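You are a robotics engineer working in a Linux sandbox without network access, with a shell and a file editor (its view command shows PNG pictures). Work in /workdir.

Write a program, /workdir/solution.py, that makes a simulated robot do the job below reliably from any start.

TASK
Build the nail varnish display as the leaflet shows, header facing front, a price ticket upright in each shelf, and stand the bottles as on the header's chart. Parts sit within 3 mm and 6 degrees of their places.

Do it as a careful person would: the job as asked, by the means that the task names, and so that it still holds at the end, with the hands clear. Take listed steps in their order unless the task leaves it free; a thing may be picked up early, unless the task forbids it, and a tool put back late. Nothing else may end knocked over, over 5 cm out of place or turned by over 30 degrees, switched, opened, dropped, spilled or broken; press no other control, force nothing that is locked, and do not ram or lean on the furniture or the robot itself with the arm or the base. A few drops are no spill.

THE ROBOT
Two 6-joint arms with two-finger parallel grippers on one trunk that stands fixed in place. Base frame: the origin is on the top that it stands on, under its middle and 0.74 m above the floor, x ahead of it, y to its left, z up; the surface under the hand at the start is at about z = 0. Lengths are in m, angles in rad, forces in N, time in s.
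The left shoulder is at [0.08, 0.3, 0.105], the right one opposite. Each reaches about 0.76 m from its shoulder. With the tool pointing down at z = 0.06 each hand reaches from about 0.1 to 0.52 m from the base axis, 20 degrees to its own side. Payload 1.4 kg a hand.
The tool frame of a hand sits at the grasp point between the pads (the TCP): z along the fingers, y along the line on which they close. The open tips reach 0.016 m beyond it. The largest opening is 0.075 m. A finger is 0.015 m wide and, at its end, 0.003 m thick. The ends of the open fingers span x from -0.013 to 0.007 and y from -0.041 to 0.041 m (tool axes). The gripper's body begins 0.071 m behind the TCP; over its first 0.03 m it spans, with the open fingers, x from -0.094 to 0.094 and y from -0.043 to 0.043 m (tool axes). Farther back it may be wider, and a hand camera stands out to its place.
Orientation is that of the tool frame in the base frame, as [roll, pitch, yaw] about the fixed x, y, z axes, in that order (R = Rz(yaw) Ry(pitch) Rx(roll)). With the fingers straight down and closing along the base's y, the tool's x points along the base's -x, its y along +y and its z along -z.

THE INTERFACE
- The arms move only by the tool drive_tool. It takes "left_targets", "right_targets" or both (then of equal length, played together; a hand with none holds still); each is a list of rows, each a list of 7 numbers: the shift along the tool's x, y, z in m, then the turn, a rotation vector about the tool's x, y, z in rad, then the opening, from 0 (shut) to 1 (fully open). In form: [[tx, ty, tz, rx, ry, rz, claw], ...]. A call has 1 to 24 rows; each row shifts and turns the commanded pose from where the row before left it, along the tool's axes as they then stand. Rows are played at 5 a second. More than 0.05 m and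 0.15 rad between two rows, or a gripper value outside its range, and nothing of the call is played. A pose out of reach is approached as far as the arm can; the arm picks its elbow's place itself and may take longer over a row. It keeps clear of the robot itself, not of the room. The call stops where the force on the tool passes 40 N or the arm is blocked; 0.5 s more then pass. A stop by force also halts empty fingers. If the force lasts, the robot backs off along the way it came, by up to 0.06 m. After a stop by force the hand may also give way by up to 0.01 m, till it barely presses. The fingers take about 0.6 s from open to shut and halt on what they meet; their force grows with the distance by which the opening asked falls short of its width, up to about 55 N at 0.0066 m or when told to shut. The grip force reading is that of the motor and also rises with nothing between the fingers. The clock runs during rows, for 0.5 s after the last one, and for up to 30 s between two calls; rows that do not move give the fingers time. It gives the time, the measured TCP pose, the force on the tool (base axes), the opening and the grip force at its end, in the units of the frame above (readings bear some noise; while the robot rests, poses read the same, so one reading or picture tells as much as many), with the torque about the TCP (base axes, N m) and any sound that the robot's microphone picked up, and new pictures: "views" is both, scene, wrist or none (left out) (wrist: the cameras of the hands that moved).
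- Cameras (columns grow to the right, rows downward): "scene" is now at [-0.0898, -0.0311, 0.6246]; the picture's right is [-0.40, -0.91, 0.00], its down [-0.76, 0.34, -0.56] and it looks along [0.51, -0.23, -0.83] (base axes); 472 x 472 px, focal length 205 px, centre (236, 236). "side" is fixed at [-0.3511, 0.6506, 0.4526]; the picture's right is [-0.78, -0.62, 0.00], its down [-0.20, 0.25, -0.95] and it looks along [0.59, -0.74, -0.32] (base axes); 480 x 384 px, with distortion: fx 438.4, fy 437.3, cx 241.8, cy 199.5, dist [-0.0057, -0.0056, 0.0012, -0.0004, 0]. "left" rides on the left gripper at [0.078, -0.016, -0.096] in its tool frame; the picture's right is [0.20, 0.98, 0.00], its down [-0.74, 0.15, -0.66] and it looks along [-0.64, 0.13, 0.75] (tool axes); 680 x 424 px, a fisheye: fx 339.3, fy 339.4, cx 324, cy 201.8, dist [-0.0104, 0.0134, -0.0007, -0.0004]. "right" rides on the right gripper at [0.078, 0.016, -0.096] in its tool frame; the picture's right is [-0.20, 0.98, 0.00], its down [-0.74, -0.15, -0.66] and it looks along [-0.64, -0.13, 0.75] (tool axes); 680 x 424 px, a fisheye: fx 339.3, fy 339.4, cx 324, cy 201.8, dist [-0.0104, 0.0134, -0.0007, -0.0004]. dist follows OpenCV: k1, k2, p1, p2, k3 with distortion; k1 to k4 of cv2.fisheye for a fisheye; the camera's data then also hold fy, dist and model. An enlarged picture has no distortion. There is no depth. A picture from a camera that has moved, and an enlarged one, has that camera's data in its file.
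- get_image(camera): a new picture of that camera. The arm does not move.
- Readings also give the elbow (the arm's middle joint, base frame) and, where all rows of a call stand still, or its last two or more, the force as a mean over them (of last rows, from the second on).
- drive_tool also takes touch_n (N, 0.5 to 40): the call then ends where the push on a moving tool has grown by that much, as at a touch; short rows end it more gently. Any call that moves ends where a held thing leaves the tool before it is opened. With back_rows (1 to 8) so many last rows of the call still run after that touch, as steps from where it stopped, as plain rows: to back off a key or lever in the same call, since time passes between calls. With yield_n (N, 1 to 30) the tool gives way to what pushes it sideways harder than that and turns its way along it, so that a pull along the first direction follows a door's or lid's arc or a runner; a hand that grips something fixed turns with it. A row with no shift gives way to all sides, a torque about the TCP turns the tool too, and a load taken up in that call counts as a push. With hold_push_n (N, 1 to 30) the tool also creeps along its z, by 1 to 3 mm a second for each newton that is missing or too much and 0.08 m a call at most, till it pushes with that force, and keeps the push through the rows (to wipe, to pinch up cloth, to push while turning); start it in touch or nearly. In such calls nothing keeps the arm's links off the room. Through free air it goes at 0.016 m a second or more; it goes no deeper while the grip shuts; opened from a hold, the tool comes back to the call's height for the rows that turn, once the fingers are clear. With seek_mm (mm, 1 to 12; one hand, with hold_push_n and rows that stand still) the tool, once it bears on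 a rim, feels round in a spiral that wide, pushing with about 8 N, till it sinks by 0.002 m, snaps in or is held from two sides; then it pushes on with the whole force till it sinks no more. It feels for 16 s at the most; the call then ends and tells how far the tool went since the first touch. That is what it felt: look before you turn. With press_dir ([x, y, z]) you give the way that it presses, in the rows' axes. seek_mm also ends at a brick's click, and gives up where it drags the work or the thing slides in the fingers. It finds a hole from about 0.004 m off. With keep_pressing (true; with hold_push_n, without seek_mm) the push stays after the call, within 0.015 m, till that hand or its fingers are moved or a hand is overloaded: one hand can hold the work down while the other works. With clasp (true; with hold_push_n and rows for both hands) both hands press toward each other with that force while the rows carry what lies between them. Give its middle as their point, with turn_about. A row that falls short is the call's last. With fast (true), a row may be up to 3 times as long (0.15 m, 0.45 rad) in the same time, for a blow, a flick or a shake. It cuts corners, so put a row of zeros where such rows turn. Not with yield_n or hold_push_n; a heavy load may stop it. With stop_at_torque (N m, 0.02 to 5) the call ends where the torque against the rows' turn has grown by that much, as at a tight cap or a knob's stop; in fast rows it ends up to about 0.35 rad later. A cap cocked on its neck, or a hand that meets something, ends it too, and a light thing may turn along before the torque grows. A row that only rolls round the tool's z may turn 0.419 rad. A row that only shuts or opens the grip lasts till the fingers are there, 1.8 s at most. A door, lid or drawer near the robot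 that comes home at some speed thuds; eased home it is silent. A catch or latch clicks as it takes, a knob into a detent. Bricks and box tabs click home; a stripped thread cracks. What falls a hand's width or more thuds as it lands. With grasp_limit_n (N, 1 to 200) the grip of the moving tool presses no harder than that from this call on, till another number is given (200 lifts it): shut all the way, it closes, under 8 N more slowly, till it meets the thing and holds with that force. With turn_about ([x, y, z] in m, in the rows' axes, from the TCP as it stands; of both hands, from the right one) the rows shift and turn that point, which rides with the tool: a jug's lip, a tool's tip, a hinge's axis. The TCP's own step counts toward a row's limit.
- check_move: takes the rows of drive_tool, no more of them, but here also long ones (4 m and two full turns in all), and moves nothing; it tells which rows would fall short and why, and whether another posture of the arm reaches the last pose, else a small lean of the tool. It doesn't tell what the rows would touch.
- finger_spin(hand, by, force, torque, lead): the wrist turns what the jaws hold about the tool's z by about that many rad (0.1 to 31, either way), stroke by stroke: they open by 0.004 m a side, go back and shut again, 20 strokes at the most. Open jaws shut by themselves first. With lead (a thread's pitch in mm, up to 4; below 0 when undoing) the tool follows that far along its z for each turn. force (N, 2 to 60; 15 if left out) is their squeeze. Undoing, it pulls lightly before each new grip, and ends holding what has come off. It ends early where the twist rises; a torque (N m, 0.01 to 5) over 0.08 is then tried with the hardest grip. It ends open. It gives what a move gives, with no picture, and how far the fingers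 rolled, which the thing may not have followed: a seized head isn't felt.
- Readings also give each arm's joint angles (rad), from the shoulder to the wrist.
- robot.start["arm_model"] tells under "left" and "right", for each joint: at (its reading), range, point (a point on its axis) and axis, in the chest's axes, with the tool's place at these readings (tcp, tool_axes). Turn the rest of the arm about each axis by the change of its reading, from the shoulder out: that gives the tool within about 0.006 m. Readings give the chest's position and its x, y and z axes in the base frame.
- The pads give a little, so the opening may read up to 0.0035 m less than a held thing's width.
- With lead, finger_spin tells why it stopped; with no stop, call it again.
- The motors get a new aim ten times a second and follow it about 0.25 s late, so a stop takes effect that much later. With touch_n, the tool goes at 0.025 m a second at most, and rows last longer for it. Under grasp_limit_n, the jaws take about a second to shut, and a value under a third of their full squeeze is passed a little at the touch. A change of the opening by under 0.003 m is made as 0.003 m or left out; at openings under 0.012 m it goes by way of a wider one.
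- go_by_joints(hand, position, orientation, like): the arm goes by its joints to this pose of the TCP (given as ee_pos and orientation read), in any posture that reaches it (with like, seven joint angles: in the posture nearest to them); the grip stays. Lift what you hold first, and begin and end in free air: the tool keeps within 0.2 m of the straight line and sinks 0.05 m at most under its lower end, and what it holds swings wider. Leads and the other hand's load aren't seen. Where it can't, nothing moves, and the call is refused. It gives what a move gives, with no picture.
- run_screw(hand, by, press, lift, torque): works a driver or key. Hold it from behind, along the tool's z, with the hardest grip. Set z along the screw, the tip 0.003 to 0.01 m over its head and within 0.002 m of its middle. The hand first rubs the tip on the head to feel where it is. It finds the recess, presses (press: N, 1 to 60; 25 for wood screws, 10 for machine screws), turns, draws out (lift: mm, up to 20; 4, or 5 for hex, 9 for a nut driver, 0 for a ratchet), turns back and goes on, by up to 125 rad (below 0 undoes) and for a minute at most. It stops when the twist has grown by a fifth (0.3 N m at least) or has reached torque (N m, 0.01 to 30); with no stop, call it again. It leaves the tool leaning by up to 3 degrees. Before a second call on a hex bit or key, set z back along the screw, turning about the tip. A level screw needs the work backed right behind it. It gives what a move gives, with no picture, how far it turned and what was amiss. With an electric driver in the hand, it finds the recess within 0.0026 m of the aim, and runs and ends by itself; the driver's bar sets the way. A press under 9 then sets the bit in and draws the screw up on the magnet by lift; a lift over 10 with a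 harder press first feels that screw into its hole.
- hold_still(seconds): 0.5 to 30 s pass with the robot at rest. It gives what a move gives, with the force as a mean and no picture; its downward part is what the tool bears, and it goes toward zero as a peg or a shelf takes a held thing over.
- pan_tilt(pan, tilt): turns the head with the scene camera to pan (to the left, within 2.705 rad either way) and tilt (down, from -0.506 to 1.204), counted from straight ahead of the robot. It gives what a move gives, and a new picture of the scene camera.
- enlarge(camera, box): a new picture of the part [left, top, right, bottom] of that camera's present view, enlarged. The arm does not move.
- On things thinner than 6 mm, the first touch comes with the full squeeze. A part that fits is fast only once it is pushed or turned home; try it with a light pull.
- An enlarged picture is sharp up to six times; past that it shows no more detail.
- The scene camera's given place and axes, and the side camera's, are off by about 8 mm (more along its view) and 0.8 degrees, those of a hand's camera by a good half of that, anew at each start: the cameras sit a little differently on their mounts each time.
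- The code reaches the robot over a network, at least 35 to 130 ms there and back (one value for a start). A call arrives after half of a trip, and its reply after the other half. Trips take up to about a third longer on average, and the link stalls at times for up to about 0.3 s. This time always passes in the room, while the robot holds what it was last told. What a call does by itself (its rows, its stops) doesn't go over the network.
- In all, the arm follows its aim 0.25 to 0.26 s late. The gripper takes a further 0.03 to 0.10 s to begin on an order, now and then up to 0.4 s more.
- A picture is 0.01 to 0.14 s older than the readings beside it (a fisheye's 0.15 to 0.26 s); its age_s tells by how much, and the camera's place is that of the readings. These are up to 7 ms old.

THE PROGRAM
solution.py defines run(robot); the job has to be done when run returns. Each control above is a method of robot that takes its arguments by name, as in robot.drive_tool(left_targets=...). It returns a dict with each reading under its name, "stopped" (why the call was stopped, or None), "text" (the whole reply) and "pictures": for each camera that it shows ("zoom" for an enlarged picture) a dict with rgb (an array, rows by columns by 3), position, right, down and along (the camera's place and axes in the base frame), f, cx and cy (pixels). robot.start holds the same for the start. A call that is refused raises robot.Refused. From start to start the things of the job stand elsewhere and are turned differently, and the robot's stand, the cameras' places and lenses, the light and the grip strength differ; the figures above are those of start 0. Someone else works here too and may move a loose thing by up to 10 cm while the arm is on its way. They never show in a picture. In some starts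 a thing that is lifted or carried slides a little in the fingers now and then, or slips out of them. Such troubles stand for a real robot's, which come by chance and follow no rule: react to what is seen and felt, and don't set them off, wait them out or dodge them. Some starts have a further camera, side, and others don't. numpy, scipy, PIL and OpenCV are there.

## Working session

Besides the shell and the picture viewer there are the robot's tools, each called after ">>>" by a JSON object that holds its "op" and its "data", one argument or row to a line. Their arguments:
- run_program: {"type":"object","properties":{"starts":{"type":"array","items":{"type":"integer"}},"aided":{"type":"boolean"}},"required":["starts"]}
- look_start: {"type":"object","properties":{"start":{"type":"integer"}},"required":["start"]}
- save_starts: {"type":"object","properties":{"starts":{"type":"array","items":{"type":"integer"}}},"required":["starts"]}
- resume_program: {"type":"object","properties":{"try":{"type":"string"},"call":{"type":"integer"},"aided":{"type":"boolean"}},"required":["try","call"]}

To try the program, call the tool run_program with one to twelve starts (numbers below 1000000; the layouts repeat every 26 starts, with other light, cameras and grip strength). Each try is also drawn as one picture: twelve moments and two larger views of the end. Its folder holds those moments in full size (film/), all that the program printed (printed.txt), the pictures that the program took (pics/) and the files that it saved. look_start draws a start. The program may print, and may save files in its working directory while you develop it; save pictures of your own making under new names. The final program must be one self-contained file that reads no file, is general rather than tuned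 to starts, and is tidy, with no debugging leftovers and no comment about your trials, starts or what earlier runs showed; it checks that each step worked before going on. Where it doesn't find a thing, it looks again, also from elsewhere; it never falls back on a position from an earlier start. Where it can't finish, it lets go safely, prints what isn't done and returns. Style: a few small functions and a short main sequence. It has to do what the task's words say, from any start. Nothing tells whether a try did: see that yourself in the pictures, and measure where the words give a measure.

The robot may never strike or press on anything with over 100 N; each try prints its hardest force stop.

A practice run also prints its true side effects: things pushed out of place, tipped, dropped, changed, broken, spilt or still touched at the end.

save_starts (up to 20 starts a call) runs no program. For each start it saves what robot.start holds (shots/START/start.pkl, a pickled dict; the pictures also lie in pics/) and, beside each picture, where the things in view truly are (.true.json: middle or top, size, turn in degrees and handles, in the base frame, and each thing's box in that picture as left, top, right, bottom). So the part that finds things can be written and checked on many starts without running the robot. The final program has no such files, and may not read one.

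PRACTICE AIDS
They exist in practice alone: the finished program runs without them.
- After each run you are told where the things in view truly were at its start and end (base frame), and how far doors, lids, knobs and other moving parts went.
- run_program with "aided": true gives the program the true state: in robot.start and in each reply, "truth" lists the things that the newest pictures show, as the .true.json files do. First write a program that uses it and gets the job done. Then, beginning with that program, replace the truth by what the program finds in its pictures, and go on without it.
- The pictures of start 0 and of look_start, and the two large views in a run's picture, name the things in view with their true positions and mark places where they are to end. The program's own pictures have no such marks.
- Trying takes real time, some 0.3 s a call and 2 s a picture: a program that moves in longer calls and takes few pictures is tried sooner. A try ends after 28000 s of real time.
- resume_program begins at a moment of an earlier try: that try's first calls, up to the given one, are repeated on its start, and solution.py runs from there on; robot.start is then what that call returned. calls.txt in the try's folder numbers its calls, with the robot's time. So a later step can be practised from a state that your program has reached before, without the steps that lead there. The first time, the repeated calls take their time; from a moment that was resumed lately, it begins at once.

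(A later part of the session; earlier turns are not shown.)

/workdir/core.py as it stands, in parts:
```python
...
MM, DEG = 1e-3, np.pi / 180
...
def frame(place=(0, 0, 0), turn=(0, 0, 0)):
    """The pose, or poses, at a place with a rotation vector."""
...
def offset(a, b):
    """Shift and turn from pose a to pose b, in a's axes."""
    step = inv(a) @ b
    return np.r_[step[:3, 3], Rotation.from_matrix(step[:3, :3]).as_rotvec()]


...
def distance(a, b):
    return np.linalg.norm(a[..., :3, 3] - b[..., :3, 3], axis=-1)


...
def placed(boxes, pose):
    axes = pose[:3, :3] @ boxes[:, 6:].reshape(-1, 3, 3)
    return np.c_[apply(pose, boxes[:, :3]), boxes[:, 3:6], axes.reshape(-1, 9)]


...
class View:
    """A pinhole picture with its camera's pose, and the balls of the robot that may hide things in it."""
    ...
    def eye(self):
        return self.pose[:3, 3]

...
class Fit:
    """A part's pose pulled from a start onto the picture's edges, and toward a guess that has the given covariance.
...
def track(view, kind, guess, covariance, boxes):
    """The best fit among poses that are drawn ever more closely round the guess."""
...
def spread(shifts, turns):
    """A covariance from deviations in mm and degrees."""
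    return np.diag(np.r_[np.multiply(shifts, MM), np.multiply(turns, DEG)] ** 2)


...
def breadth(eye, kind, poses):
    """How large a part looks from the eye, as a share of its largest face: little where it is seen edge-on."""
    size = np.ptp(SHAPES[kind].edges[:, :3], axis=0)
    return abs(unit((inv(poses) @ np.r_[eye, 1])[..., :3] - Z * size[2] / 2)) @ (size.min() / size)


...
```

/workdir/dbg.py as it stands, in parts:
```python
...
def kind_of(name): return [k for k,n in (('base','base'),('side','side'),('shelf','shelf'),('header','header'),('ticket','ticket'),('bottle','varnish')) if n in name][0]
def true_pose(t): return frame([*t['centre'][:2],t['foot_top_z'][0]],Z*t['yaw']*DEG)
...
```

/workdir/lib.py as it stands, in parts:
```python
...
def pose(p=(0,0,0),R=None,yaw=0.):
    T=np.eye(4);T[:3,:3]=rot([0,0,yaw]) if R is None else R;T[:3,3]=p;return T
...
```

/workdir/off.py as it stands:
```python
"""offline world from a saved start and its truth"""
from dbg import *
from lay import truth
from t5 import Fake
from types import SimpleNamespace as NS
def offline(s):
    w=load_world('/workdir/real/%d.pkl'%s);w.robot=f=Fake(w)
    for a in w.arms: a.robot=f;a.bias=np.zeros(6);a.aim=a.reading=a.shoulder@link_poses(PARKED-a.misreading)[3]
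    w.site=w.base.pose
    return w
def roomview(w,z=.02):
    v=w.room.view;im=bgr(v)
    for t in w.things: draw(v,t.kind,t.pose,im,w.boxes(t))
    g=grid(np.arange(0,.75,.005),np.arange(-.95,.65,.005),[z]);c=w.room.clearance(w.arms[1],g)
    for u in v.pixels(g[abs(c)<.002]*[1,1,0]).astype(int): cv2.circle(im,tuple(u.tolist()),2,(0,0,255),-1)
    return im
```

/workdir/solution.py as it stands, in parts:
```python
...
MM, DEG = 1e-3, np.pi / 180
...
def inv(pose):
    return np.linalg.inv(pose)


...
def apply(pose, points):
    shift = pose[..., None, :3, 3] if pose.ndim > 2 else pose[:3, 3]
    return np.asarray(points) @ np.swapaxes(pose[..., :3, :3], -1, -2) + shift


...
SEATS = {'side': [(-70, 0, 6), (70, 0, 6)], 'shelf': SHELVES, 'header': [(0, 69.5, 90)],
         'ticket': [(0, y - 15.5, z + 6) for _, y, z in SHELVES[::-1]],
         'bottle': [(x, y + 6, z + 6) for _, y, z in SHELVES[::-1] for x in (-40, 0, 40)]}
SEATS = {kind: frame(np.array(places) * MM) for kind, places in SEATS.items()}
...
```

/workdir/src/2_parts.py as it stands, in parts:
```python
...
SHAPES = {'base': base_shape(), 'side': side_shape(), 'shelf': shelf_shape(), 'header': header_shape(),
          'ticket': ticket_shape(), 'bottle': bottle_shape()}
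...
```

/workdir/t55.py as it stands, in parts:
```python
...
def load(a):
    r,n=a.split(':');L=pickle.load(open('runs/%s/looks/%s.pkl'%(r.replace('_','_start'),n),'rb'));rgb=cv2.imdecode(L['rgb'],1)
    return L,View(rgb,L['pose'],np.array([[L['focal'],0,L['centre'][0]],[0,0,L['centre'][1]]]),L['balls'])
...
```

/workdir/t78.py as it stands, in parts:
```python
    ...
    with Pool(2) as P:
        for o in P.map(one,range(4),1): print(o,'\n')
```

```bash
cd /workdir && sed -i 's/range(4),1)/range(int(sys.argv[1]),int(sys.argv[2])),1)/; s/^    return .\\n..join.*/    return "\\n".join(out[-3:])/' t78.py && tail -5 t78.py && time OMP_NUM_THREADS=1 OPENBLAS_NUM_THREADS=1 python3 t78.py 4 18
```

```text
    cv2.imwrite('pics/r%d.png'%seed,off.roomview(w,.05));save_world(w,'pics/r%d.pkl'%seed)
    return "\n".join(out[-3:])
if __name__=='__main__':
    with Pool(2) as P:
        for o in P.map(one,range(int(sys.argv[1]),int(sys.argv[2])),1): print(o,'\n')
ba(353 -5 0 y82) 0.9 he(475 207 6 y-111) 0.7 ti(422 -346 7 y72) 0.8 ti(466 -361 6 y-108) 0.9 ti(466 -361 7 y72) 1.2 sh(341 243 -0 y-108) 0.7 sh(167 73 1 y115) 0.7 sh(631 110 -1 y104) 2.2 si(426 -186 6 y-94) inf si(426 -186 5 y-94) inf
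scene -1.0 0.5 12.8 -0.9 -0.2 0.0
own 119.2 alt 115.7 drag 3.2 

ba(352 -5 0 y82) 0.9 he(475 207 6 y-111) 0.7 si(420 -242 6 y-94) 0.2 ti(421 -346 7 y-108) 0.7 ti(462 -360 4 y-108) 1.3 ti(466 -361 6 y72) 0.6 sh(340 243 -0 y-108) 0.7 sh(166 73 1 y115) 0.7 sh(631 109 -1 y104) 2.1 si(426 -186 5 y-94) 0.2
scene -1.3 0.1 13.3 -0.8 -0.1 0.1
own 119.7 alt 18.5 drag 3.2 

ba(352 -5 0 y82) 0.9 he(475 207 6 y-111) 0.7 ti(421 -346 7 y-108) 0.8 ti(463 -360 4 y-108) 1.2 ti(469 -362 7 y72) 0.7 sh(340 243 -0 y-108) 0.7 sh(166 73 1 y115) 0.7 sh(631 109 -1 y104) 2.1 si(426 -186 6 y-94) inf si(425 -186 6 y-94) inf
scene -1.2 0.1 13.0 -0.8 -0.2 0.1
own 119.7 alt 116.1 drag 3.2 

ba(352 -5 0 y82) 0.9 he(474 207 6 y-111) 0.7 ti(421 -346 7 y72) 0.7 ti(468 -362 7 y-107) 0.6 ti(469 -361 7 y72) 0.6 sh(340 243 -0 y-108) 0.7 sh(166 73 1 y115) 0.7 sh(631 109 -1 y104) 2.1 si(425 -186 5 y-94) 0.2 si(420 -242 6 y-94) 0.2
scene -1.5 -0.1 12.6 -0.8 -0.2 0.1
own 118.8 alt 17.7 drag 3.2 

ba(353 -5 0 y82) 0.9 he(475 207 6 y-111) 0.7 si(421 -242 6 y-94) 0.2 ti(422 -346 7 y72) 0.7 sh(341 243 -0 y-108) 0.7 sh(167 73 1 y115) 0.7 sh(631 109 -1 y104) 2.1 si(426 -186 5 y-94) 0.2 ti(466 -361 6 y72) 0.6 ti(371 -330 8 y72) 0.5
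scene -0.9 0.3 13.1 -0.8 -0.2 0.1
own 118.7 alt 17.5 drag 3.2 

ba(352 -5 0 y82) 0.9 he(475 207 6 y-111) 0.7 si(421 -242 6 y-94) 0.2 ti(421 -346 7 y72) 0.7 ti(467 -361 7 y-107) 0.6 ti(470 -361 7 y72) 0.6 sh(340 243 -0 y-108) 0.7 sh(166 73 1 y115) 0.7 sh(631 110 -1 y104) 2.1 si(426 -186 5 y-94) 0.2
scene -1.2 -0.1 12.5 -0.8 -0.2 0.1
own 118.8 alt 17.6 drag 3.2 

ba(352 -5 0 y82) 0.9 he(475 207 6 y-111) 0.7 si(421 -242 6 y-94) 0.2 ti(422 -346 7 y72) 0.7 ti(469 -362 7 y73) 0.7 ti(466 -361 6 y-108) 0.6 sh(341 243 -0 y-108) 0.7 sh(166 73 1 y115) 0.7 sh(631 109 -1 y104) 2.1 si(426 -186 5 y-94) 0.2
scene -1.0 0.2 13.0 -0.8 -0.1 0.1
own 118.9 alt 17.7 drag 3.2 

ba(352 -5 0 y82) 0.9 he(474 207 6 y-111) 0.7 si(420 -242 6 y-94) 0.2 ti(421 -346 7 y-108) 0.7 ti(466 -361 6 y-108) 0.6 sh(340 243 -0 y-108) 0.7 sh(166 73 1 y115) 0.7 sh(631 109 -1 y104) 2.1 si(426 -186 5 y-94) 0.2 ti(369 -330 7 y72) 0.6
scene -1.6 0.3 13.1 -0.9 -0.1 0.1
own 118.7 alt 17.6 drag 3.2 

ba(352 -5 0 y82) 0.9 he(475 207 6 y-111) 0.7 ti(421 -346 7 y72) 0.7 ti(466 -361 6 y72) 0.6 sh(340 243 -0 y-108) 0.7 sh(166 73 1 y115) 0.7 sh(631 109 -1 y104) 2.1 si(426 -186 5 y-94) 0.2 si(420 -242 6 y-94) 0.2 ti(371 -330 8 y72) 0.5
scene -1.4 0.1 12.9 -0.8 -0.2 0.1
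own 118.7 alt 17.5 drag 3.2 

ba(352 -5 0 y82) 0.9 he(475 207 6 y-111) 0.7 si(421 -242 6 y-94) 0.2 ti(422 -346 7 y72) 0.7 ti(466 -361 6 y72) 0.6 sh(340 243 -0 y-108) 0.7 sh(166 73 1 y115) 0.7 sh(631 110 -1 y104) 2.1 si(426 -186 5 y-94) 0.2 ti(371 -330 8 y72) 0.5
scene -1.2 0.2 13.0 -0.8 -0.2 0.1
own 118.7 alt 17.5 drag 3.2 

ba(353 -5 0 y82) 0.9 he(475 207 6 y-111) 0.7 si(421 -242 6 y-94) 0.2 ti(422 -346 7 y-108) 0.7 ti(466 -361 6 y72) 0.6 sh(341 243 -0 y-108) 0.7 sh(167 73 1 y115) 0.7 sh(631 109 -1 y104) 2.1 si(426 -186 5 y-94) 0.2 ti(371 -330 8 y72) 0.5
scene -0.9 0.4 13.1 -0.8 -0.2 0.1
own 118.7 alt 17.5 drag 3.2 

ba(352 -5 0 y82) 0.9 he(475 207 6 y-111) 0.7 si(420 -242 6 y-94) 0.2 ti(421 -346 7 y-108) 0.6 ti(469 -362 7 y-108) 0.7 ti(467 -361 7 y72) 0.6 sh(340 243 -0 y-108) 0.7 sh(166 73 1 y115) 0.7 sh(631 109 -1 y104) 2.1 si(426 -186 5 y-94) 0.2
scene -1.4 0.1 12.9 -0.8 -0.2 0.1
own 118.7 alt 17.6 drag 3.2 

ba(352 -5 0 y82) 0.9 he(474 207 6 y-111) 0.7 ti(421 -346 7 y-108) 0.7 ti(469 -362 7 y-108) 0.7 ti(466 -361 6 y72) 0.6 sh(340 243 -0 y-108) 0.7 sh(166 73 1 y115) 0.7 sh(631 110 -1 y104) 2.1 si(426 -186 5 y-94) 0.2 si(420 -242 6 y-94) 0.2
scene -1.5 0.1 13.2 -0.8 -0.1 0.1
own 118.8 alt 17.7 drag 3.2 

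ba(353 -5 0 y82) 0.9 he(475 207 6 y-111) 0.7 si(421 -242 6 y-94) 0.2 ti(422 -346 7 y-108) 0.7 ti(466 -361 6 y72) 0.6 sh(341 243 -0 y-108) 0.7 sh(167 73 1 y115) 0.7 sh(631 109 -1 y104) 2.1 si(426 -186 5 y-94) 0.2 ti(371 -330 8 y-108) 0.5
scene -0.9 0.4 12.9 -0.8 -0.2 0.1
own 118.7 alt 17.5 drag 3.2 

real	7m12.847s
user	13m53.811s
sys	0m4.896s
```

```bash
cd /workdir && python3 - <<'E'
import cv2,numpy as np
im=cv2.imread('pics/r0.png');print(im.shape);cv2.imwrite('pics/a.png',im[100:850,250:1300])
E
sed -n 36,118p src/6_planner.py
```

```text
(900, 1600, 3)

def way_out(arm, joints, room):
    """Joints a little above or behind these, where a straight way leads to more free space."""
    tool, sizes = arm.tool_at(joints), np.linspace(0, .05, 6)[:, None]
    tools = np.concatenate([raised(tool, sizes), backed(tool, sizes)])
    ways = np.linspace(joints, np.vstack([joints, arm.solve_leaning(tools, tools[:, :3, 3], 12 * DEG)]), 9)
    rooms = room(ways)
    passable = ((rooms.min(0) > min(rooms[0, 0] - 2 * MM, 10 * MM))
                & (arm.leeway(ways).min(0) >= min(DEG, arm.leeway(joints)) - 1e-6))
    return ways[-1, np.argmax(np.minimum(rooms[-1], 30 * MM) - travel_length(joints, ways[-1]) / 10 + passable)]


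def route(world, arm, goal):
    """Corners of a way through joint space that keeps its distance from everything, as far as its ends allow."""
    def room(joints):
        return clearance(world, arm, joints, max(arm.gap, arm.opening), boxes, True)

    def joined(a, b):
        path = between(a, b, .5 * margin)
        needed = np.minimum(margin, (spare + travel_length(path[:, None], ends) * margin / .12).min(1))
        return ((arm.leeway(path) > min(0, arm.leeway(ends).min() - DEG)).all()
                and all((room(path[k::4]) > needed[k::4]).all() for k in (1, 3, 0, 2) if k < len(path)))

    def shortened(chain):
        cut = next(k for k in range(len(chain) - 1, 0, -1) if k == 1 or joined(chain[0], chain[k]))
        return chain[:1] + (shortened(chain[cut:]) if cut < len(chain) - 1 else chain[-1:])

    boxes = world.boxes(arm.load)
    ends = np.array([way_out(arm, end, room) for end in (arm.aimed, goal)])
    spare = room(ends) - 2 * MM
    for margin in np.array([25, 18, 12, 8, 5]) * MM * (1 if arm.calibrated else 2.5):
        trees = [[[end]] for end in ends]  # chains of corners, grown from both ends
        for turn in range(100):
            own, other = trees[turn % 2], trees[1 - turn % 2]
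            chain = own[int(len(own) * np.sqrt(RANDOM.random()))]
            if turn:
                chain = chain + [step_out(arm, chain[-1], other[-1][-1], room)]
                if not joined(*chain[-2:]):
                    continue
                own.append(chain)
            for link in sorted(other, key=lambda link: travel_length(link[-1], chain[-1]))[:2] + other[-1:]:
                if joined(chain[-1], link[-1]):
                    return [arm.aimed, *shortened((chain + link[::-1])[::-1 if turn % 2 else 1]), goal]
    raise Trouble(f'no free way for the {arm.name} arm')


def travel(world, arm, goal):
    """Takes the arm to these joints: briskly in the open, slowly and without friction where it is tight."""
    for other in world.arms:
        if other is not arm and goal is not PARKED and abs(other.aimed - PARKED).max() > 12 * DEG:
            travel(world, other, PARKED)
    corners = route(world, arm, goal)
    path = np.vstack([between(a, b, 4 * MM)[:-1] for a, b in zip(corners, corners[1:])] + [goal])
    room = clearance(world, arm, path, max(arm.gap, arm.opening), world.boxes(arm.load), True)
    room = ndimage.minimum_filter1d(room, 9)
    tools = arm.tool_at(path)
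    steps = abs(np.array([offset(a, b) for a, b in zip(tools, tools[1:])]))
    pace = np.clip(room[1:] / (50 * MM), .12, 1)
    rows = np.maximum(np.linalg.norm(steps[:, :3], axis=1) / .04, np.linalg.norm(steps[:, 3:], axis=1) / .125) / pace
    rows = np.r_[0, np.cumsum(np.maximum(rows, abs(np.diff(path, axis=0)).max(1) / .15))]
    picks = np.interp(np.linspace(0, rows[-1], int(rows[-1]) + 2)[1:], rows, np.arange(len(path)))
    arm.glide(np.array([np.interp(picks, np.arange(len(path)), joint) for joint in path.T]).T,
              1. * (room[picks.astype(int)] < 18 * MM))


def viewpoints(world, arm, points, reach, subject=None):
    """Joints from which the hand's camera looks at the points from about that far, and how good each view is."""
    count, boxes = 4000, world.boxes(arm.load)
    angles = [RANDOM.uniform(*limits, count) * DEG for limits in ((-180, 180), (-20, 70), (-45, 45))]
    tools = pointing(np.zeros(3), *angles)
    sight = RANDOM.normal([-.42, 0, .9], [.06, .12, 0], (count, 3)) * reach * RANDOM.uniform(.85, 1.25, (count, 1))
    tools[:, :3, 3] = points.mean(0) - (tools[:, :3, :3] @ (LENS + sight)[..., None])[..., 0]
    joints, eyes = arm.solve(tools), (tools @ np.r_[LENS, 1])[:, :3]
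    steep = unit(eyes - points.mean(0))[:, 2]
    chosen = np.flatnonzero((arm.leeway(joints) > 8 * DEG) & (steep > .42) & (tools[:, 2, 3] > .1))[:400]
    room = clearance(world, arm, joints[chosen], arm.gap, boxes, True)
    chosen = chosen[room > (30 if arm.calibrated else 65) * MM][:80]
    centres, radii = arm.balls(joints[chosen], arm.gap)
    boxes, scores = world.boxes(arm.load, subject), .3 * steep[chosen]
    for k, eye in enumerate(eyes[chosen]):
        hidden = behind_boxes(eye, points, boxes, 0) | behind_balls(eye, points, np.c_[centres[k], radii], 5 * MM)
        scores[k] -= hidden.mean()
        scores[k] += min(.5, breadth(eye, subject.kind, subject.pose)) if subject else 0
```

View /workdir/pics/a.png

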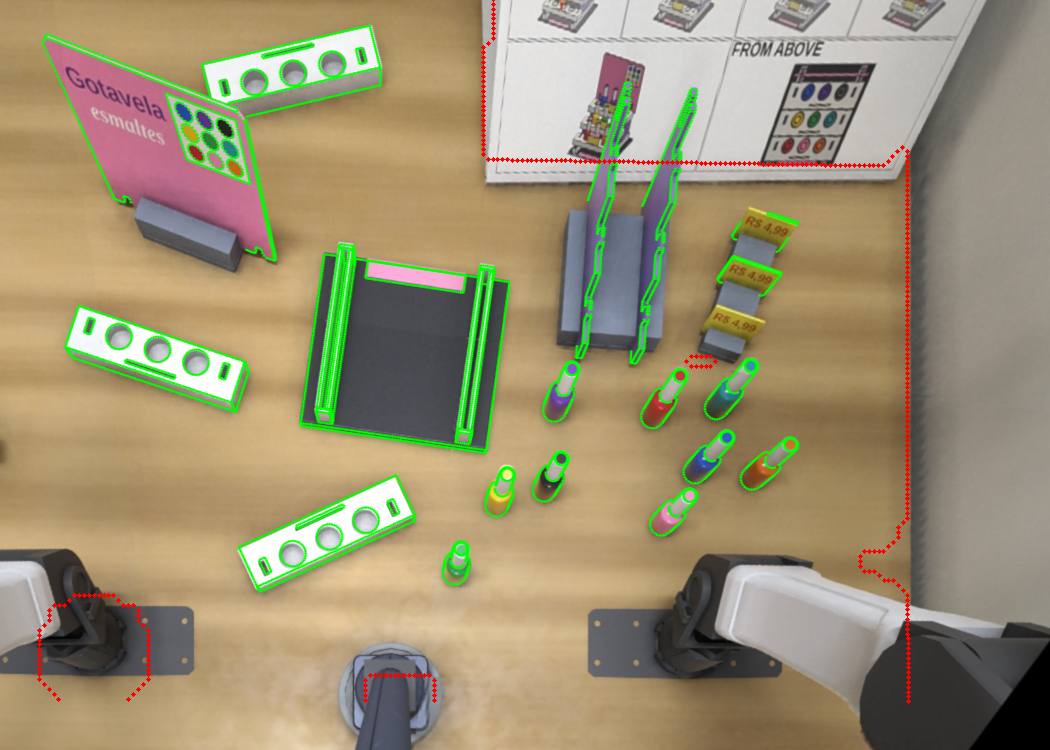

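```bash
cd /workdir; cat > t79.py <<'E'
from dbg import *
R={}
for d in sorted(glob.glob('runs/04[3-9]*')+glob.glob('runs/050*')):
    F=sorted(glob.glob(d+'/looks/*.pkl'));last={};base=None
    if len(F)<120: continue
    for f in F[-25:]:
        p=pickle.load(open(f,'rb'));T=p.get('truth') or []
        base=next((t for t in T if 'base' in t['name']),base)
        for t in T:
            k=kind_of(t['name'])
            if base and k in('side','shelf','header','ticket'):
                o=apply(inv(true_pose(base)),np.array(t['centre']));S=SEATS[k][:,:3,3]+[0,0,t['size'][2]/2+.001];n=np.linalg.norm(S-o,axis=1).argmin()
                if np.linalg.norm(S[n]-o)<.01: last[k,n]=np.r_[(o-S[n])/MM,t['tilt']]
    for key,v in last.items(): R.setdefault(key,[]).append((d[5:],v))
for key in sorted(R):
    a=np.array([v for _,v in R[key]]);print(key,len(a),'mean',a.mean(0).round(1),'sd',a.std(0).round(1),'tilts',np.bincount(a[:,3].astype(int)),[(n[-3:],v.round(1).tolist()) for n,v in R[key] if np.linalg.norm(v[:3])>2.9 or v[3]>5])
E
python3 t79.py
```

```text
('header', np.int64(0)) 45 mean [0.1 0.3 0.5 0.7] sd [1.  1.2 0.3 1.3] tilts [34  0  1 10] [('238', [0.7, 3.5, 0.5, 3.0]), ('285', [4.8, -0.7, 2.5, 2.0])]
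('shelf', np.int64(0)) 47 mean [0.1 0.7 0.  0. ] sd [0.8 0.5 0.  0. ] tilts [47] []
('shelf', np.int64(1)) 46 mean [0.1 0.8 0.  0. ] sd [0.6 0.6 0.  0. ] tilts [46] []
('shelf', np.int64(2)) 46 mean [0.1 0.8 0.  0. ] sd [0.6 0.4 0.  0. ] tilts [46] []
('side', np.int64(0)) 47 mean [0.1 0.3 0.  0. ] sd [0.5 0.6 0.  0.1] tilts [46  1] []
('side', np.int64(1)) 47 mean [0.1 0.3 0.  0.1] sd [0.5 0.5 0.  0.3] tilts [45  1  1] []
('ticket', np.int64(0)) 44 mean [ 0.1  0.9 -0.6  0.8] sd [0.9 0.8 0.3 2. ] tilts [38  0  0  0  1  0  5] [('215', [-0.3, -0.5, -0.5, 6.0]), ('241', [0.8, 2.5, -0.5, 6.0]), ('277', [0.4, 2.6, -0.5, 6.0]), ('327', [1.5, 1.5, -0.5, 6.0]), ('332', [-0.6, -0.3, -0.5, 6.0])]
('ticket', np.int64(1)) 43 mean [-0.   0.9 -0.5  0.8] sd [1.  0.7 0.  2.1] tilts [37  0  0  0  0  0  6] [('242', [1.9, 0.1, -0.5, 6.0]), ('255', [1.1, 0.4, -0.5, 6.0]), ('270', [-0.4, 2.2, -0.5, 6.0]), ('324', [0.3, 2.0, -0.5, 6.0]), ('334', [0.3, 1.4, -0.5, 6.0]), ('322', [-1.3, 2.0, -0.5, 6.0])]
('ticket', np.int64(2)) 43 mean [ 0.3  0.6 -0.5  0.6] sd [1.  0.8 0.2 1.7] tilts [39  0  0  0  0  0  4] [('240', [-1.3, -0.6, -0.5, 6.0]), ('312', [1.1, -0.9, -0.5, 6.0]), ('315', [1.8, -1.5, -0.5, 6.0]), ('320', [2.3, -0.3, -0.5, 6.0])]
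```

```bash
cd /workdir && cat > t80.py <<'E'
from dbg import *
import re
out=[]
for d in sorted(glob.glob('runs/04[3-9]*')+glob.glob('runs/050*')):
    F=sorted(glob.glob(d+'/looks/*.pkl'));base=None;seq={}
    for f in F[45:]:
        p=pickle.load(open(f,'rb'));T=p.get('truth') or []
        base=next((t for t in T if 'base' in t['name']),base);nb=sum(k=='bottle' and s is not None for k,_,s in p['pre']['things']);nt=sum(k=='ticket' and s is not None for k,_,s in p['pre']['things'])
        for t in T:
            k=kind_of(t['name'])
            if base and k in('header','ticket'):
                o=apply(inv(true_pose(base)),np.array(t['centre']));S=SEATS[k][:,:3,3]+[0,0,t['size'][2]/2+.001];n=int(np.linalg.norm(S-o,axis=1).argmin())
                if np.linalg.norm(S[n]-o)<.01 and any(a==k and s==n for a,_,s in p['pre']['things']):
                    s=seq.setdefault(k[0]+str(n),[])
                    if not s or s[-1][0]!=t['tilt']: s.append((t['tilt'],'%s t%db%d'%(os.path.basename(f)[:-4],nt,nb)))
                    for i,x in enumerate(p['fits']):
                        if x[0]==k and x[3]==n: out.append((f,i,k,n,t['tilt'],(o-S[n])[1]/MM,nt,nb))
    s={k:v for k,v in seq.items() if len(v)>1 or v[0][0]}
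    if s: print(d[5:],s)
pickle.dump(out,open('pics/leans.pkl','wb'));print(len(out))
E
python3 t80.py
```

```text
044_start215 {'t0': [(0, '075 t1b0'), (6, '096 t3b0')]}
044_start217 {'t0': [(0, '075 t1b0'), (4, '102 t3b1')], 't2': [(0, '090 t3b0'), (4, '130 t3b6'), (0, '132 t3b6'), (4, '136 t3b7'), (0, '144 t3b8')]}
044_start220 {'h0': [(2, '063 t0b0'), (3, '071 t0b0')], 't1': [(6, '097 t2b0'), (0, '138 t3b4')]}
044_start223 {'h0': [(3, '110 t0b0')]}
044_start224 {'t0': [(5, '072 t1b0'), (0, '093 t3b0')]}
045_start240 {'t0': [(6, '095 t1b0'), (0, '118 t3b0')], 't2': [(0, '112 t3b0'), (6, '167 t3b7')]}
045_start242 {'t0': [(5, '073 t1b0'), (0, '095 t3b0'), (5, '099 t3b1'), (0, '102 t3b1')], 't1': [(0, '080 t2b0'), (6, '120 t3b4')]}
045_start252 {'h0': [(2, '064 t0b0'), (3, '077 t1b0')], 't1': [(5, '079 t2b0'), (0, '125 t3b5')]}
045_start253 {'t2': [(0, '103 t3b0'), (6, '145 t3b6'), (0, '149 t3b6')]}
045_start256 {'h0': [(3, '076 t0b0')]}
047_start238 {'h0': [(2, '064 t0b0'), (3, '086 t2b0')]}
047_start239 {'t0': [(6, '236 t1b0'), (0, '274 t3b2')]}
047_start241 {'h0': [(0, '084 t0b0'), (1, '125 t3b2'), (0, '126 t3b2')], 't0': [(0, '090 t1b0'), (5, '111 t3b0'), (6, '124 t3b2')]}
047_start255 {'h0': [(3, '097 t0b0')], 't0': [(5, '109 t1b0'), (6, '116 t1b0'), (9, '135 t3b1'), (0, '136 t3b1')], 't1': [(0, '117 t2b0'), (6, '160 t3b5')]}
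047_start259 {'h0': [(2, '210 t0b0'), (3, '226 t1b0')], 't0': [(0, '218 t1b0'), (4, '249 t3b0'), (0, '251 t3b0')]}
047_start270 {'h0': [(2, '079 t0b0'), (3, '086 t0b0'), (0, '093 t1b0')], 't1': [(6, '117 t2b0')]}
048_start248 {'h0': [(2, '077 t0b0'), (3, '083 t0b0'), (0, '138 t3b3')], 't0': [(0, '086 t1b0'), (5, '115 t3b0'), (4, '118 t3b0'), (0, '125 t3b1')]}
048_start259 {'h0': [(2, '085 t0b0'), (0, '104 t2b0')]}
048_start277 {'t0': [(0, '085 t1b0'), (6, '115 t3b1')]}
048_start281 {'h0': [(2, '068 t0b0'), (3, '099 t3b0')], 't0': [(5, '074 t1b0'), (6, '106 t3b1'), (0, '112 t3b2')], 't2': [(0, '093 t3b0'), (5, '141 t3b6'), (6, '142 t3b6'), (0, '155 t3b8')]}
048_start291 {'h0': [(2, '063 t0b0'), (3, '099 t3b0')]}
048_start311 {'t0': [(4, '091 t1b0'), (6, '110 t3b0'), (0, '112 t3b0')], 't1': [(0, '098 t2b0'), (6, '134 t3b3'), (0, '135 t3b3')]}
049_start262 {'t0': [(4, '074 t1b0'), (0, '095 t2b0')], 't2': [(0, '096 t3b0'), (5, '124 t3b4'), (0, '140 t3b6')]}
049_start323 {'t0': [(0, '090 t1b0'), (5, '122 t3b0'), (0, '128 t3b1')], 't2': [(0, '115 t3b0'), (5, '163 t3b7'), (0, '166 t3b7')]}
049_start324 {'t0': [(0, '093 t1b0'), (4, '131 t3b1'), (0, '133 t3b1')], 't1': [(0, '106 t2b0'), (7, '160 t3b4'), (6, '161 t3b4')]}
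049_start327 {'h0': [(3, '082 t0b0')], 't0': [(0, '090 t1b0'), (6, '111 t3b0')]}
049_start334 {'t1': [(0, '106 t2b0'), (6, '166 t3b5')]}
050_start312 {'h0': [(3, '075 t0b0'), (0, '129 t3b4')], 't0': [(4, '081 t1b0'), (0, '101 t3b0')], 't2': [(0, '095 t3b0'), (6, '146 t3b7')]}
050_start315 {'t1': [(0, '100 t2b0'), (5, '139 t3b4'), (4, '146 t3b5'), (0, '147 t3b5')], 't2': [(0, '108 t3b0'), (6, '160 t3b7'), (0, '163 t3b7'), (6, '165 t3b7')]}
050_start320 {'t2': [(0, '111 t3b0'), (6, '158 t3b7')]}
050_start322 {'t1': [(0, '083 t2b0'), (6, '120 t3b4')]}
050_start330 {'t0': [(4, '072 t1b0'), (0, '094 t3b0')]}
050_start332 {'t0': [(4, '104 t1b0'), (0, '126 t3b0'), (6, '133 t3b1')]}
890
```

```bash
cd /workdir; sed -n 60,128p src/2_parts.py; cat > t81.py <<'E'
from dbg import *
from multiprocessing import Pool
def entries(d):
    out=[];base=None;state={}
    for f in sorted(glob.glob(d+'/looks/*.pkl'))[45:]:
        p=pickle.load(open(f,'rb'));T=p.get('truth') or [];base=next((t for t in T if 'base' in t['name']),base)
        for t in T:
            if base and 'ticket' in t['name']:
                o=apply(inv(true_pose(base)),np.array(t['centre']));S=SEATS['ticket'][:,:3,3]+[0,0,.01775];n=int(np.linalg.norm(S-o,axis=1).argmin())
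                if np.linalg.norm(S[n]-o)<.006 and any(a=='ticket' and s==n for a,_,s in p['pre']['things']): out.append((f,n,t['tilt'],(o-S[n])[1]/MM))
    return out
def load(f):
    p=pickle.load(open(f,'rb'));lens=np.array([[p['focal'],0,p['centre'][0]],[0,p['focal'],p['centre'][1]],[0,0,1]])
    return p,View(cv2.imdecode(p['rgb'],1),p['pose'],lens,p['balls'])
def one(e):
    f,n,tilt,dy=e;p,v=load(f);TH=p['pre']['things'];B=lambda k,s: np.vstack([placed(SHAPES[a].boxes,P) for a,P,m in TH if (a,m)!=(k,s)])
    base=[x[1] for x in p['fits'] if x[0]=='base'][0];b0=[P for a,P,_ in TH if a=='base'][0]
    sh=track(v,'shelf',b0@SEATS['shelf'][2-n],spread((2,2,2),(1.2,1.2,1)),B('shelf',2-n))
    seat=sh.pose@inv(SEATS['shelf'][2-n])@SEATS['ticket'][n];bx=B('ticket',n)
    fits=[track(v,'ticket',seat@frame(Z*5*MM,X*l*DEG)@frame(-Z*5*MM),spread((1,.4,.4),(.7,.4,.7)),bx) for l in (-6,0,6)]
    k=int(np.argmax([x.quality for x in fits]));free=Fit(v,'ticket',fits[k].pose,fits[k].pose,spread((2,2,2),(6,2,2)),bx)
    return e,(sh.quality,sh.seen,fits[1].seen,distance(v.pose,seat)/MM,breadth(v.eye,'ticket',seat)),[x.quality for x in fits],offset(seat,free.pose),getattr(free,'covariance',np.eye(6))[3,3]**.5/DEG
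if __name__=='__main__':
    E=sum((entries(d) for d in sorted(glob.glob('runs/04[3-9]*')+glob.glob('runs/050*'))),[]);rng=np.random.default_rng(0)
    L=[e for e in E if e[2]==6];U=[e for e in E if e[2]==0];print(len(L),len(U));E=[L[i] for i in rng.permutation(len(L))[:350]]+[U[i] for i in rng.permutation(len(U))[:350]]
    with Pool(2) as P: A=P.map(one,E,10)
    pickle.dump(A,open('pics/tl.pkl','wb'))
E
time OMP_NUM_THREADS=1 OPENBLAS_NUM_THREADS=1 python3 t81.py
```

```text
        for wall, cap in ((-7.2, -83.7), (3, 79.7)):
            shape.block(x + wall, x + wall + 4.2, -79.7, 79.7, 6, 24.1, 1.3)
            shape.block(x - 7.2, x + 7.2, cap, cap + 4, 6, 24.8, 1.3)
    shape.mark(rectangle(0, -77.05, 50, 9.05, 6.45), Z)
    return shape


def side_shape():
    tops = ((-74, 22), (-50, 31), (-28, 48), (-4, 59), (18, 76), (42, 87), (75, 108))
    shape = Shape('purple', [(0, y, z) for y, top in tops for z in np.linspace(21, top, top // 25 + 1)],
                  (-28, 28, -64, 64, -6, 18), .83)
    outline = [(-79, 2.5), (-76.5, 0), (76.5, 0), (79, 2.5), (79, 112), (73.1, 112), (71.5, 110.4), (71.5, 92),
               (67.5, 92), (67.5, 110.4), (65.9, 112), (60, 112)]
    for back, front, tab, z in ((60, 13, 42, 80), (13, -33, -4, 52), (-33, -79, -50, 24)):
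        outline += [(back, z), (tab + 7, z), (tab + 7, z + 6.2), (tab + 4.5, z + 11.2, 2), (tab - 4.5, z + 11.2, 2),
                    (tab - 7, z + 6.2), (tab - 7, z), (front, z)]
        shape.fill(-2.5, 2.5, front, back, 0, z)
        shape.fill(-2, 2, tab - 6, tab + 6, z, z + 11)
    shape.fill(-2.5, 2.5, 60, 79, 0, 92)
    for y in (60, 71.5):
        shape.fill(-2.5, 2.5, y, y + 7.5, 92, 112)
    shape.prism(outline, 0, -2.5, 2.5)
    return shape


def shelf_shape():
    shape = Shape('white', grid((-80, -58, -20, 20, 58, 80), (-8, 16), (16,)))
    shape.block(-86, 86, -21.5, 21.5, 0, 16)
    shape.mark(rectangle(0, -15.5, 25.9, 1.7, 16), Z)
    for x in (-70, 70):
        shape.mark(rectangle(x, 6, 3.2, 7.7, 16), Z)
    for x in (-40, 0, 40):
        shape.mark(arc(x, 6, 14.8, 12.65, pieces=36), Z)
    return shape


def header_shape():
    shape = Shape('pink', [*grid((-75, -35, 5, 40, 75), [0], (40, 65)), *grid((-75, -57, -39, -21), [0], (79, 127))],
                  (-53, 53, -18, 18, -6, 20))
    outline = [(-86, 0)]
    for x in (-70, 70):
        outline += [(x - 5.8, 0), (x - 3.3, 2.5), (x - 3.3, 8), (x + 3.3, 8), (x + 3.3, 2.5), (x + 5.8, 0)]
    shape.prism(outline + [(86, 0), (86, 129.6), (80.6, 135), (-80.6, 135), (-86, 129.6)], 1, -1.5, 1.5)
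    shape.fill(-86, 86, -1.5, 1.5, 0, 135)
    for outline in [rectangle(48, 102.15, 30, 26.15, 0)] + [arc(x, z, 0, 7.2, pieces=16) for x, _, z in CHART / MM]:
        shape.mark([(x, -1.6, z) for x, z, _ in outline], -Y)
    return shape


def ticket_shape():
    shape = Shape('yellow', grid((-20, 0, 20), (0,), (17, 30)), (-17, 17, -25, 25, -6, 12))
    shape.prism([(-25, 2.4), (-22.6, 0), (22.6, 0), (25, 2.4), (25, 33.5), (-25, 33.5)], 1, -1, 1)
    shape.fill(-25, 25, -1, 1, 0, 33.5)
    return shape


def bottle_shape():
    """Drawn as it looks from its -y side; it is turned to face each camera."""
    shape = Shape('any', [(0, 0, 50)], crisp=.93)
    lines = [arc(0, 0, 65.5, 7.14, 0, 180, 12), arc(0, 0, 66, 5.87), arc(0, 0, 37.6, 7.27, 195, 345, 10),
             arc(0, 0, 2.2, 11.8, 180, 360, 14), arc(0, 0, 30.9, 12, 0, 40, 4), arc(0, 0, 30.9, 12, 140, 180, 4)]
    for way in (-1, 1):
        lines += [[(way * 7.27, 0, 39), (way * 7.14, 0, 65)], [(way * 12, 0, 3), (way * 12, 0, 30)]]
    for line in lines:
        shape.mark(line, (0, -.6, .8))
    shape.fill(-11, 11, -11, 11, 0, 37)
    shape.fill(-7, 7, -7, 7, 37, 66)
    return shape

641 8038
real	1m10.406s
user	2m8.535s
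sys	0m7.465s
```

```bash
cd /workdir && ls && wc -l src/*
```

```text
__pycache__
ana1.py
ana2.py
ana3.py
ana4.py
bench.py
bench2.py
bench3.py
build.py
cols.pkl
core.py
core_before.py
core_old.py
d1.txt
d2.txt
dbg.py
dev.py
dry.py
e1.py
ed.py
endv.py
exp1.py
exp2.py
exp3.py
exp4.py
feas.py
feas2.py
final_v1.py
final_v2.py
fit1.py
fit2.py
fit3.py
joints.txt
lay.py
lib.py
m2.py
mkreal.py
mont.py
mos.py
o1.txt
o2.txt
off.py
off2.py
pics
plot.py
pv.py
real
rect.py
rep.py
resume.txt
runs
shots
solution.py
src
src_049
start0
sumr.py
surveys
sweepres.pkl
t1.py
t10.py
t11.py
t12.py
t13.py
t14.py
t15.py
t16.py
t17.py
t18.py
t19.py
t2.py
t20.py
t21.py
t22.py
t23.py
t24.py
t25.py
t26.py
t27.py
t28.py
t3.py
t30.py
t31.py
t32.py
t33.py
t34.py
t35.py
t36.py
t37.py
t38.py
t39.py
t4.py
t40.py
t41.py
t42.py
t43.py
t44.py
t45.py
t46.py
t47.py
t48.py
t49.py
t5.py
t50.py
t51.py
t52.py
t53.py
t54.py
t55.py
t56.py
t57.py
t58.py
t59.py
t6.py
t60.py
t61.py
t62.py
t63.py
t64.py
t65.py
t66.py
t67.py
t68.py
t7.py
t70.py
t71.py
t72.py
t73.py
t74.py
t75.py
t76.py
t77.py
t78.py
t79.py
t8.py
t80.py
t81.py
t9.py
tidy1.py
tints.pkl
trk.py
   159 src/1_geometry.py
   147 src/2_parts.py
   240 src/3_vision.py
   241 src/4_arm.py
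   436 src/5_world.py
   387 src/6_planner.py
   217 src/7_skills.py
   182 src/8_job.py
  2009 total
```

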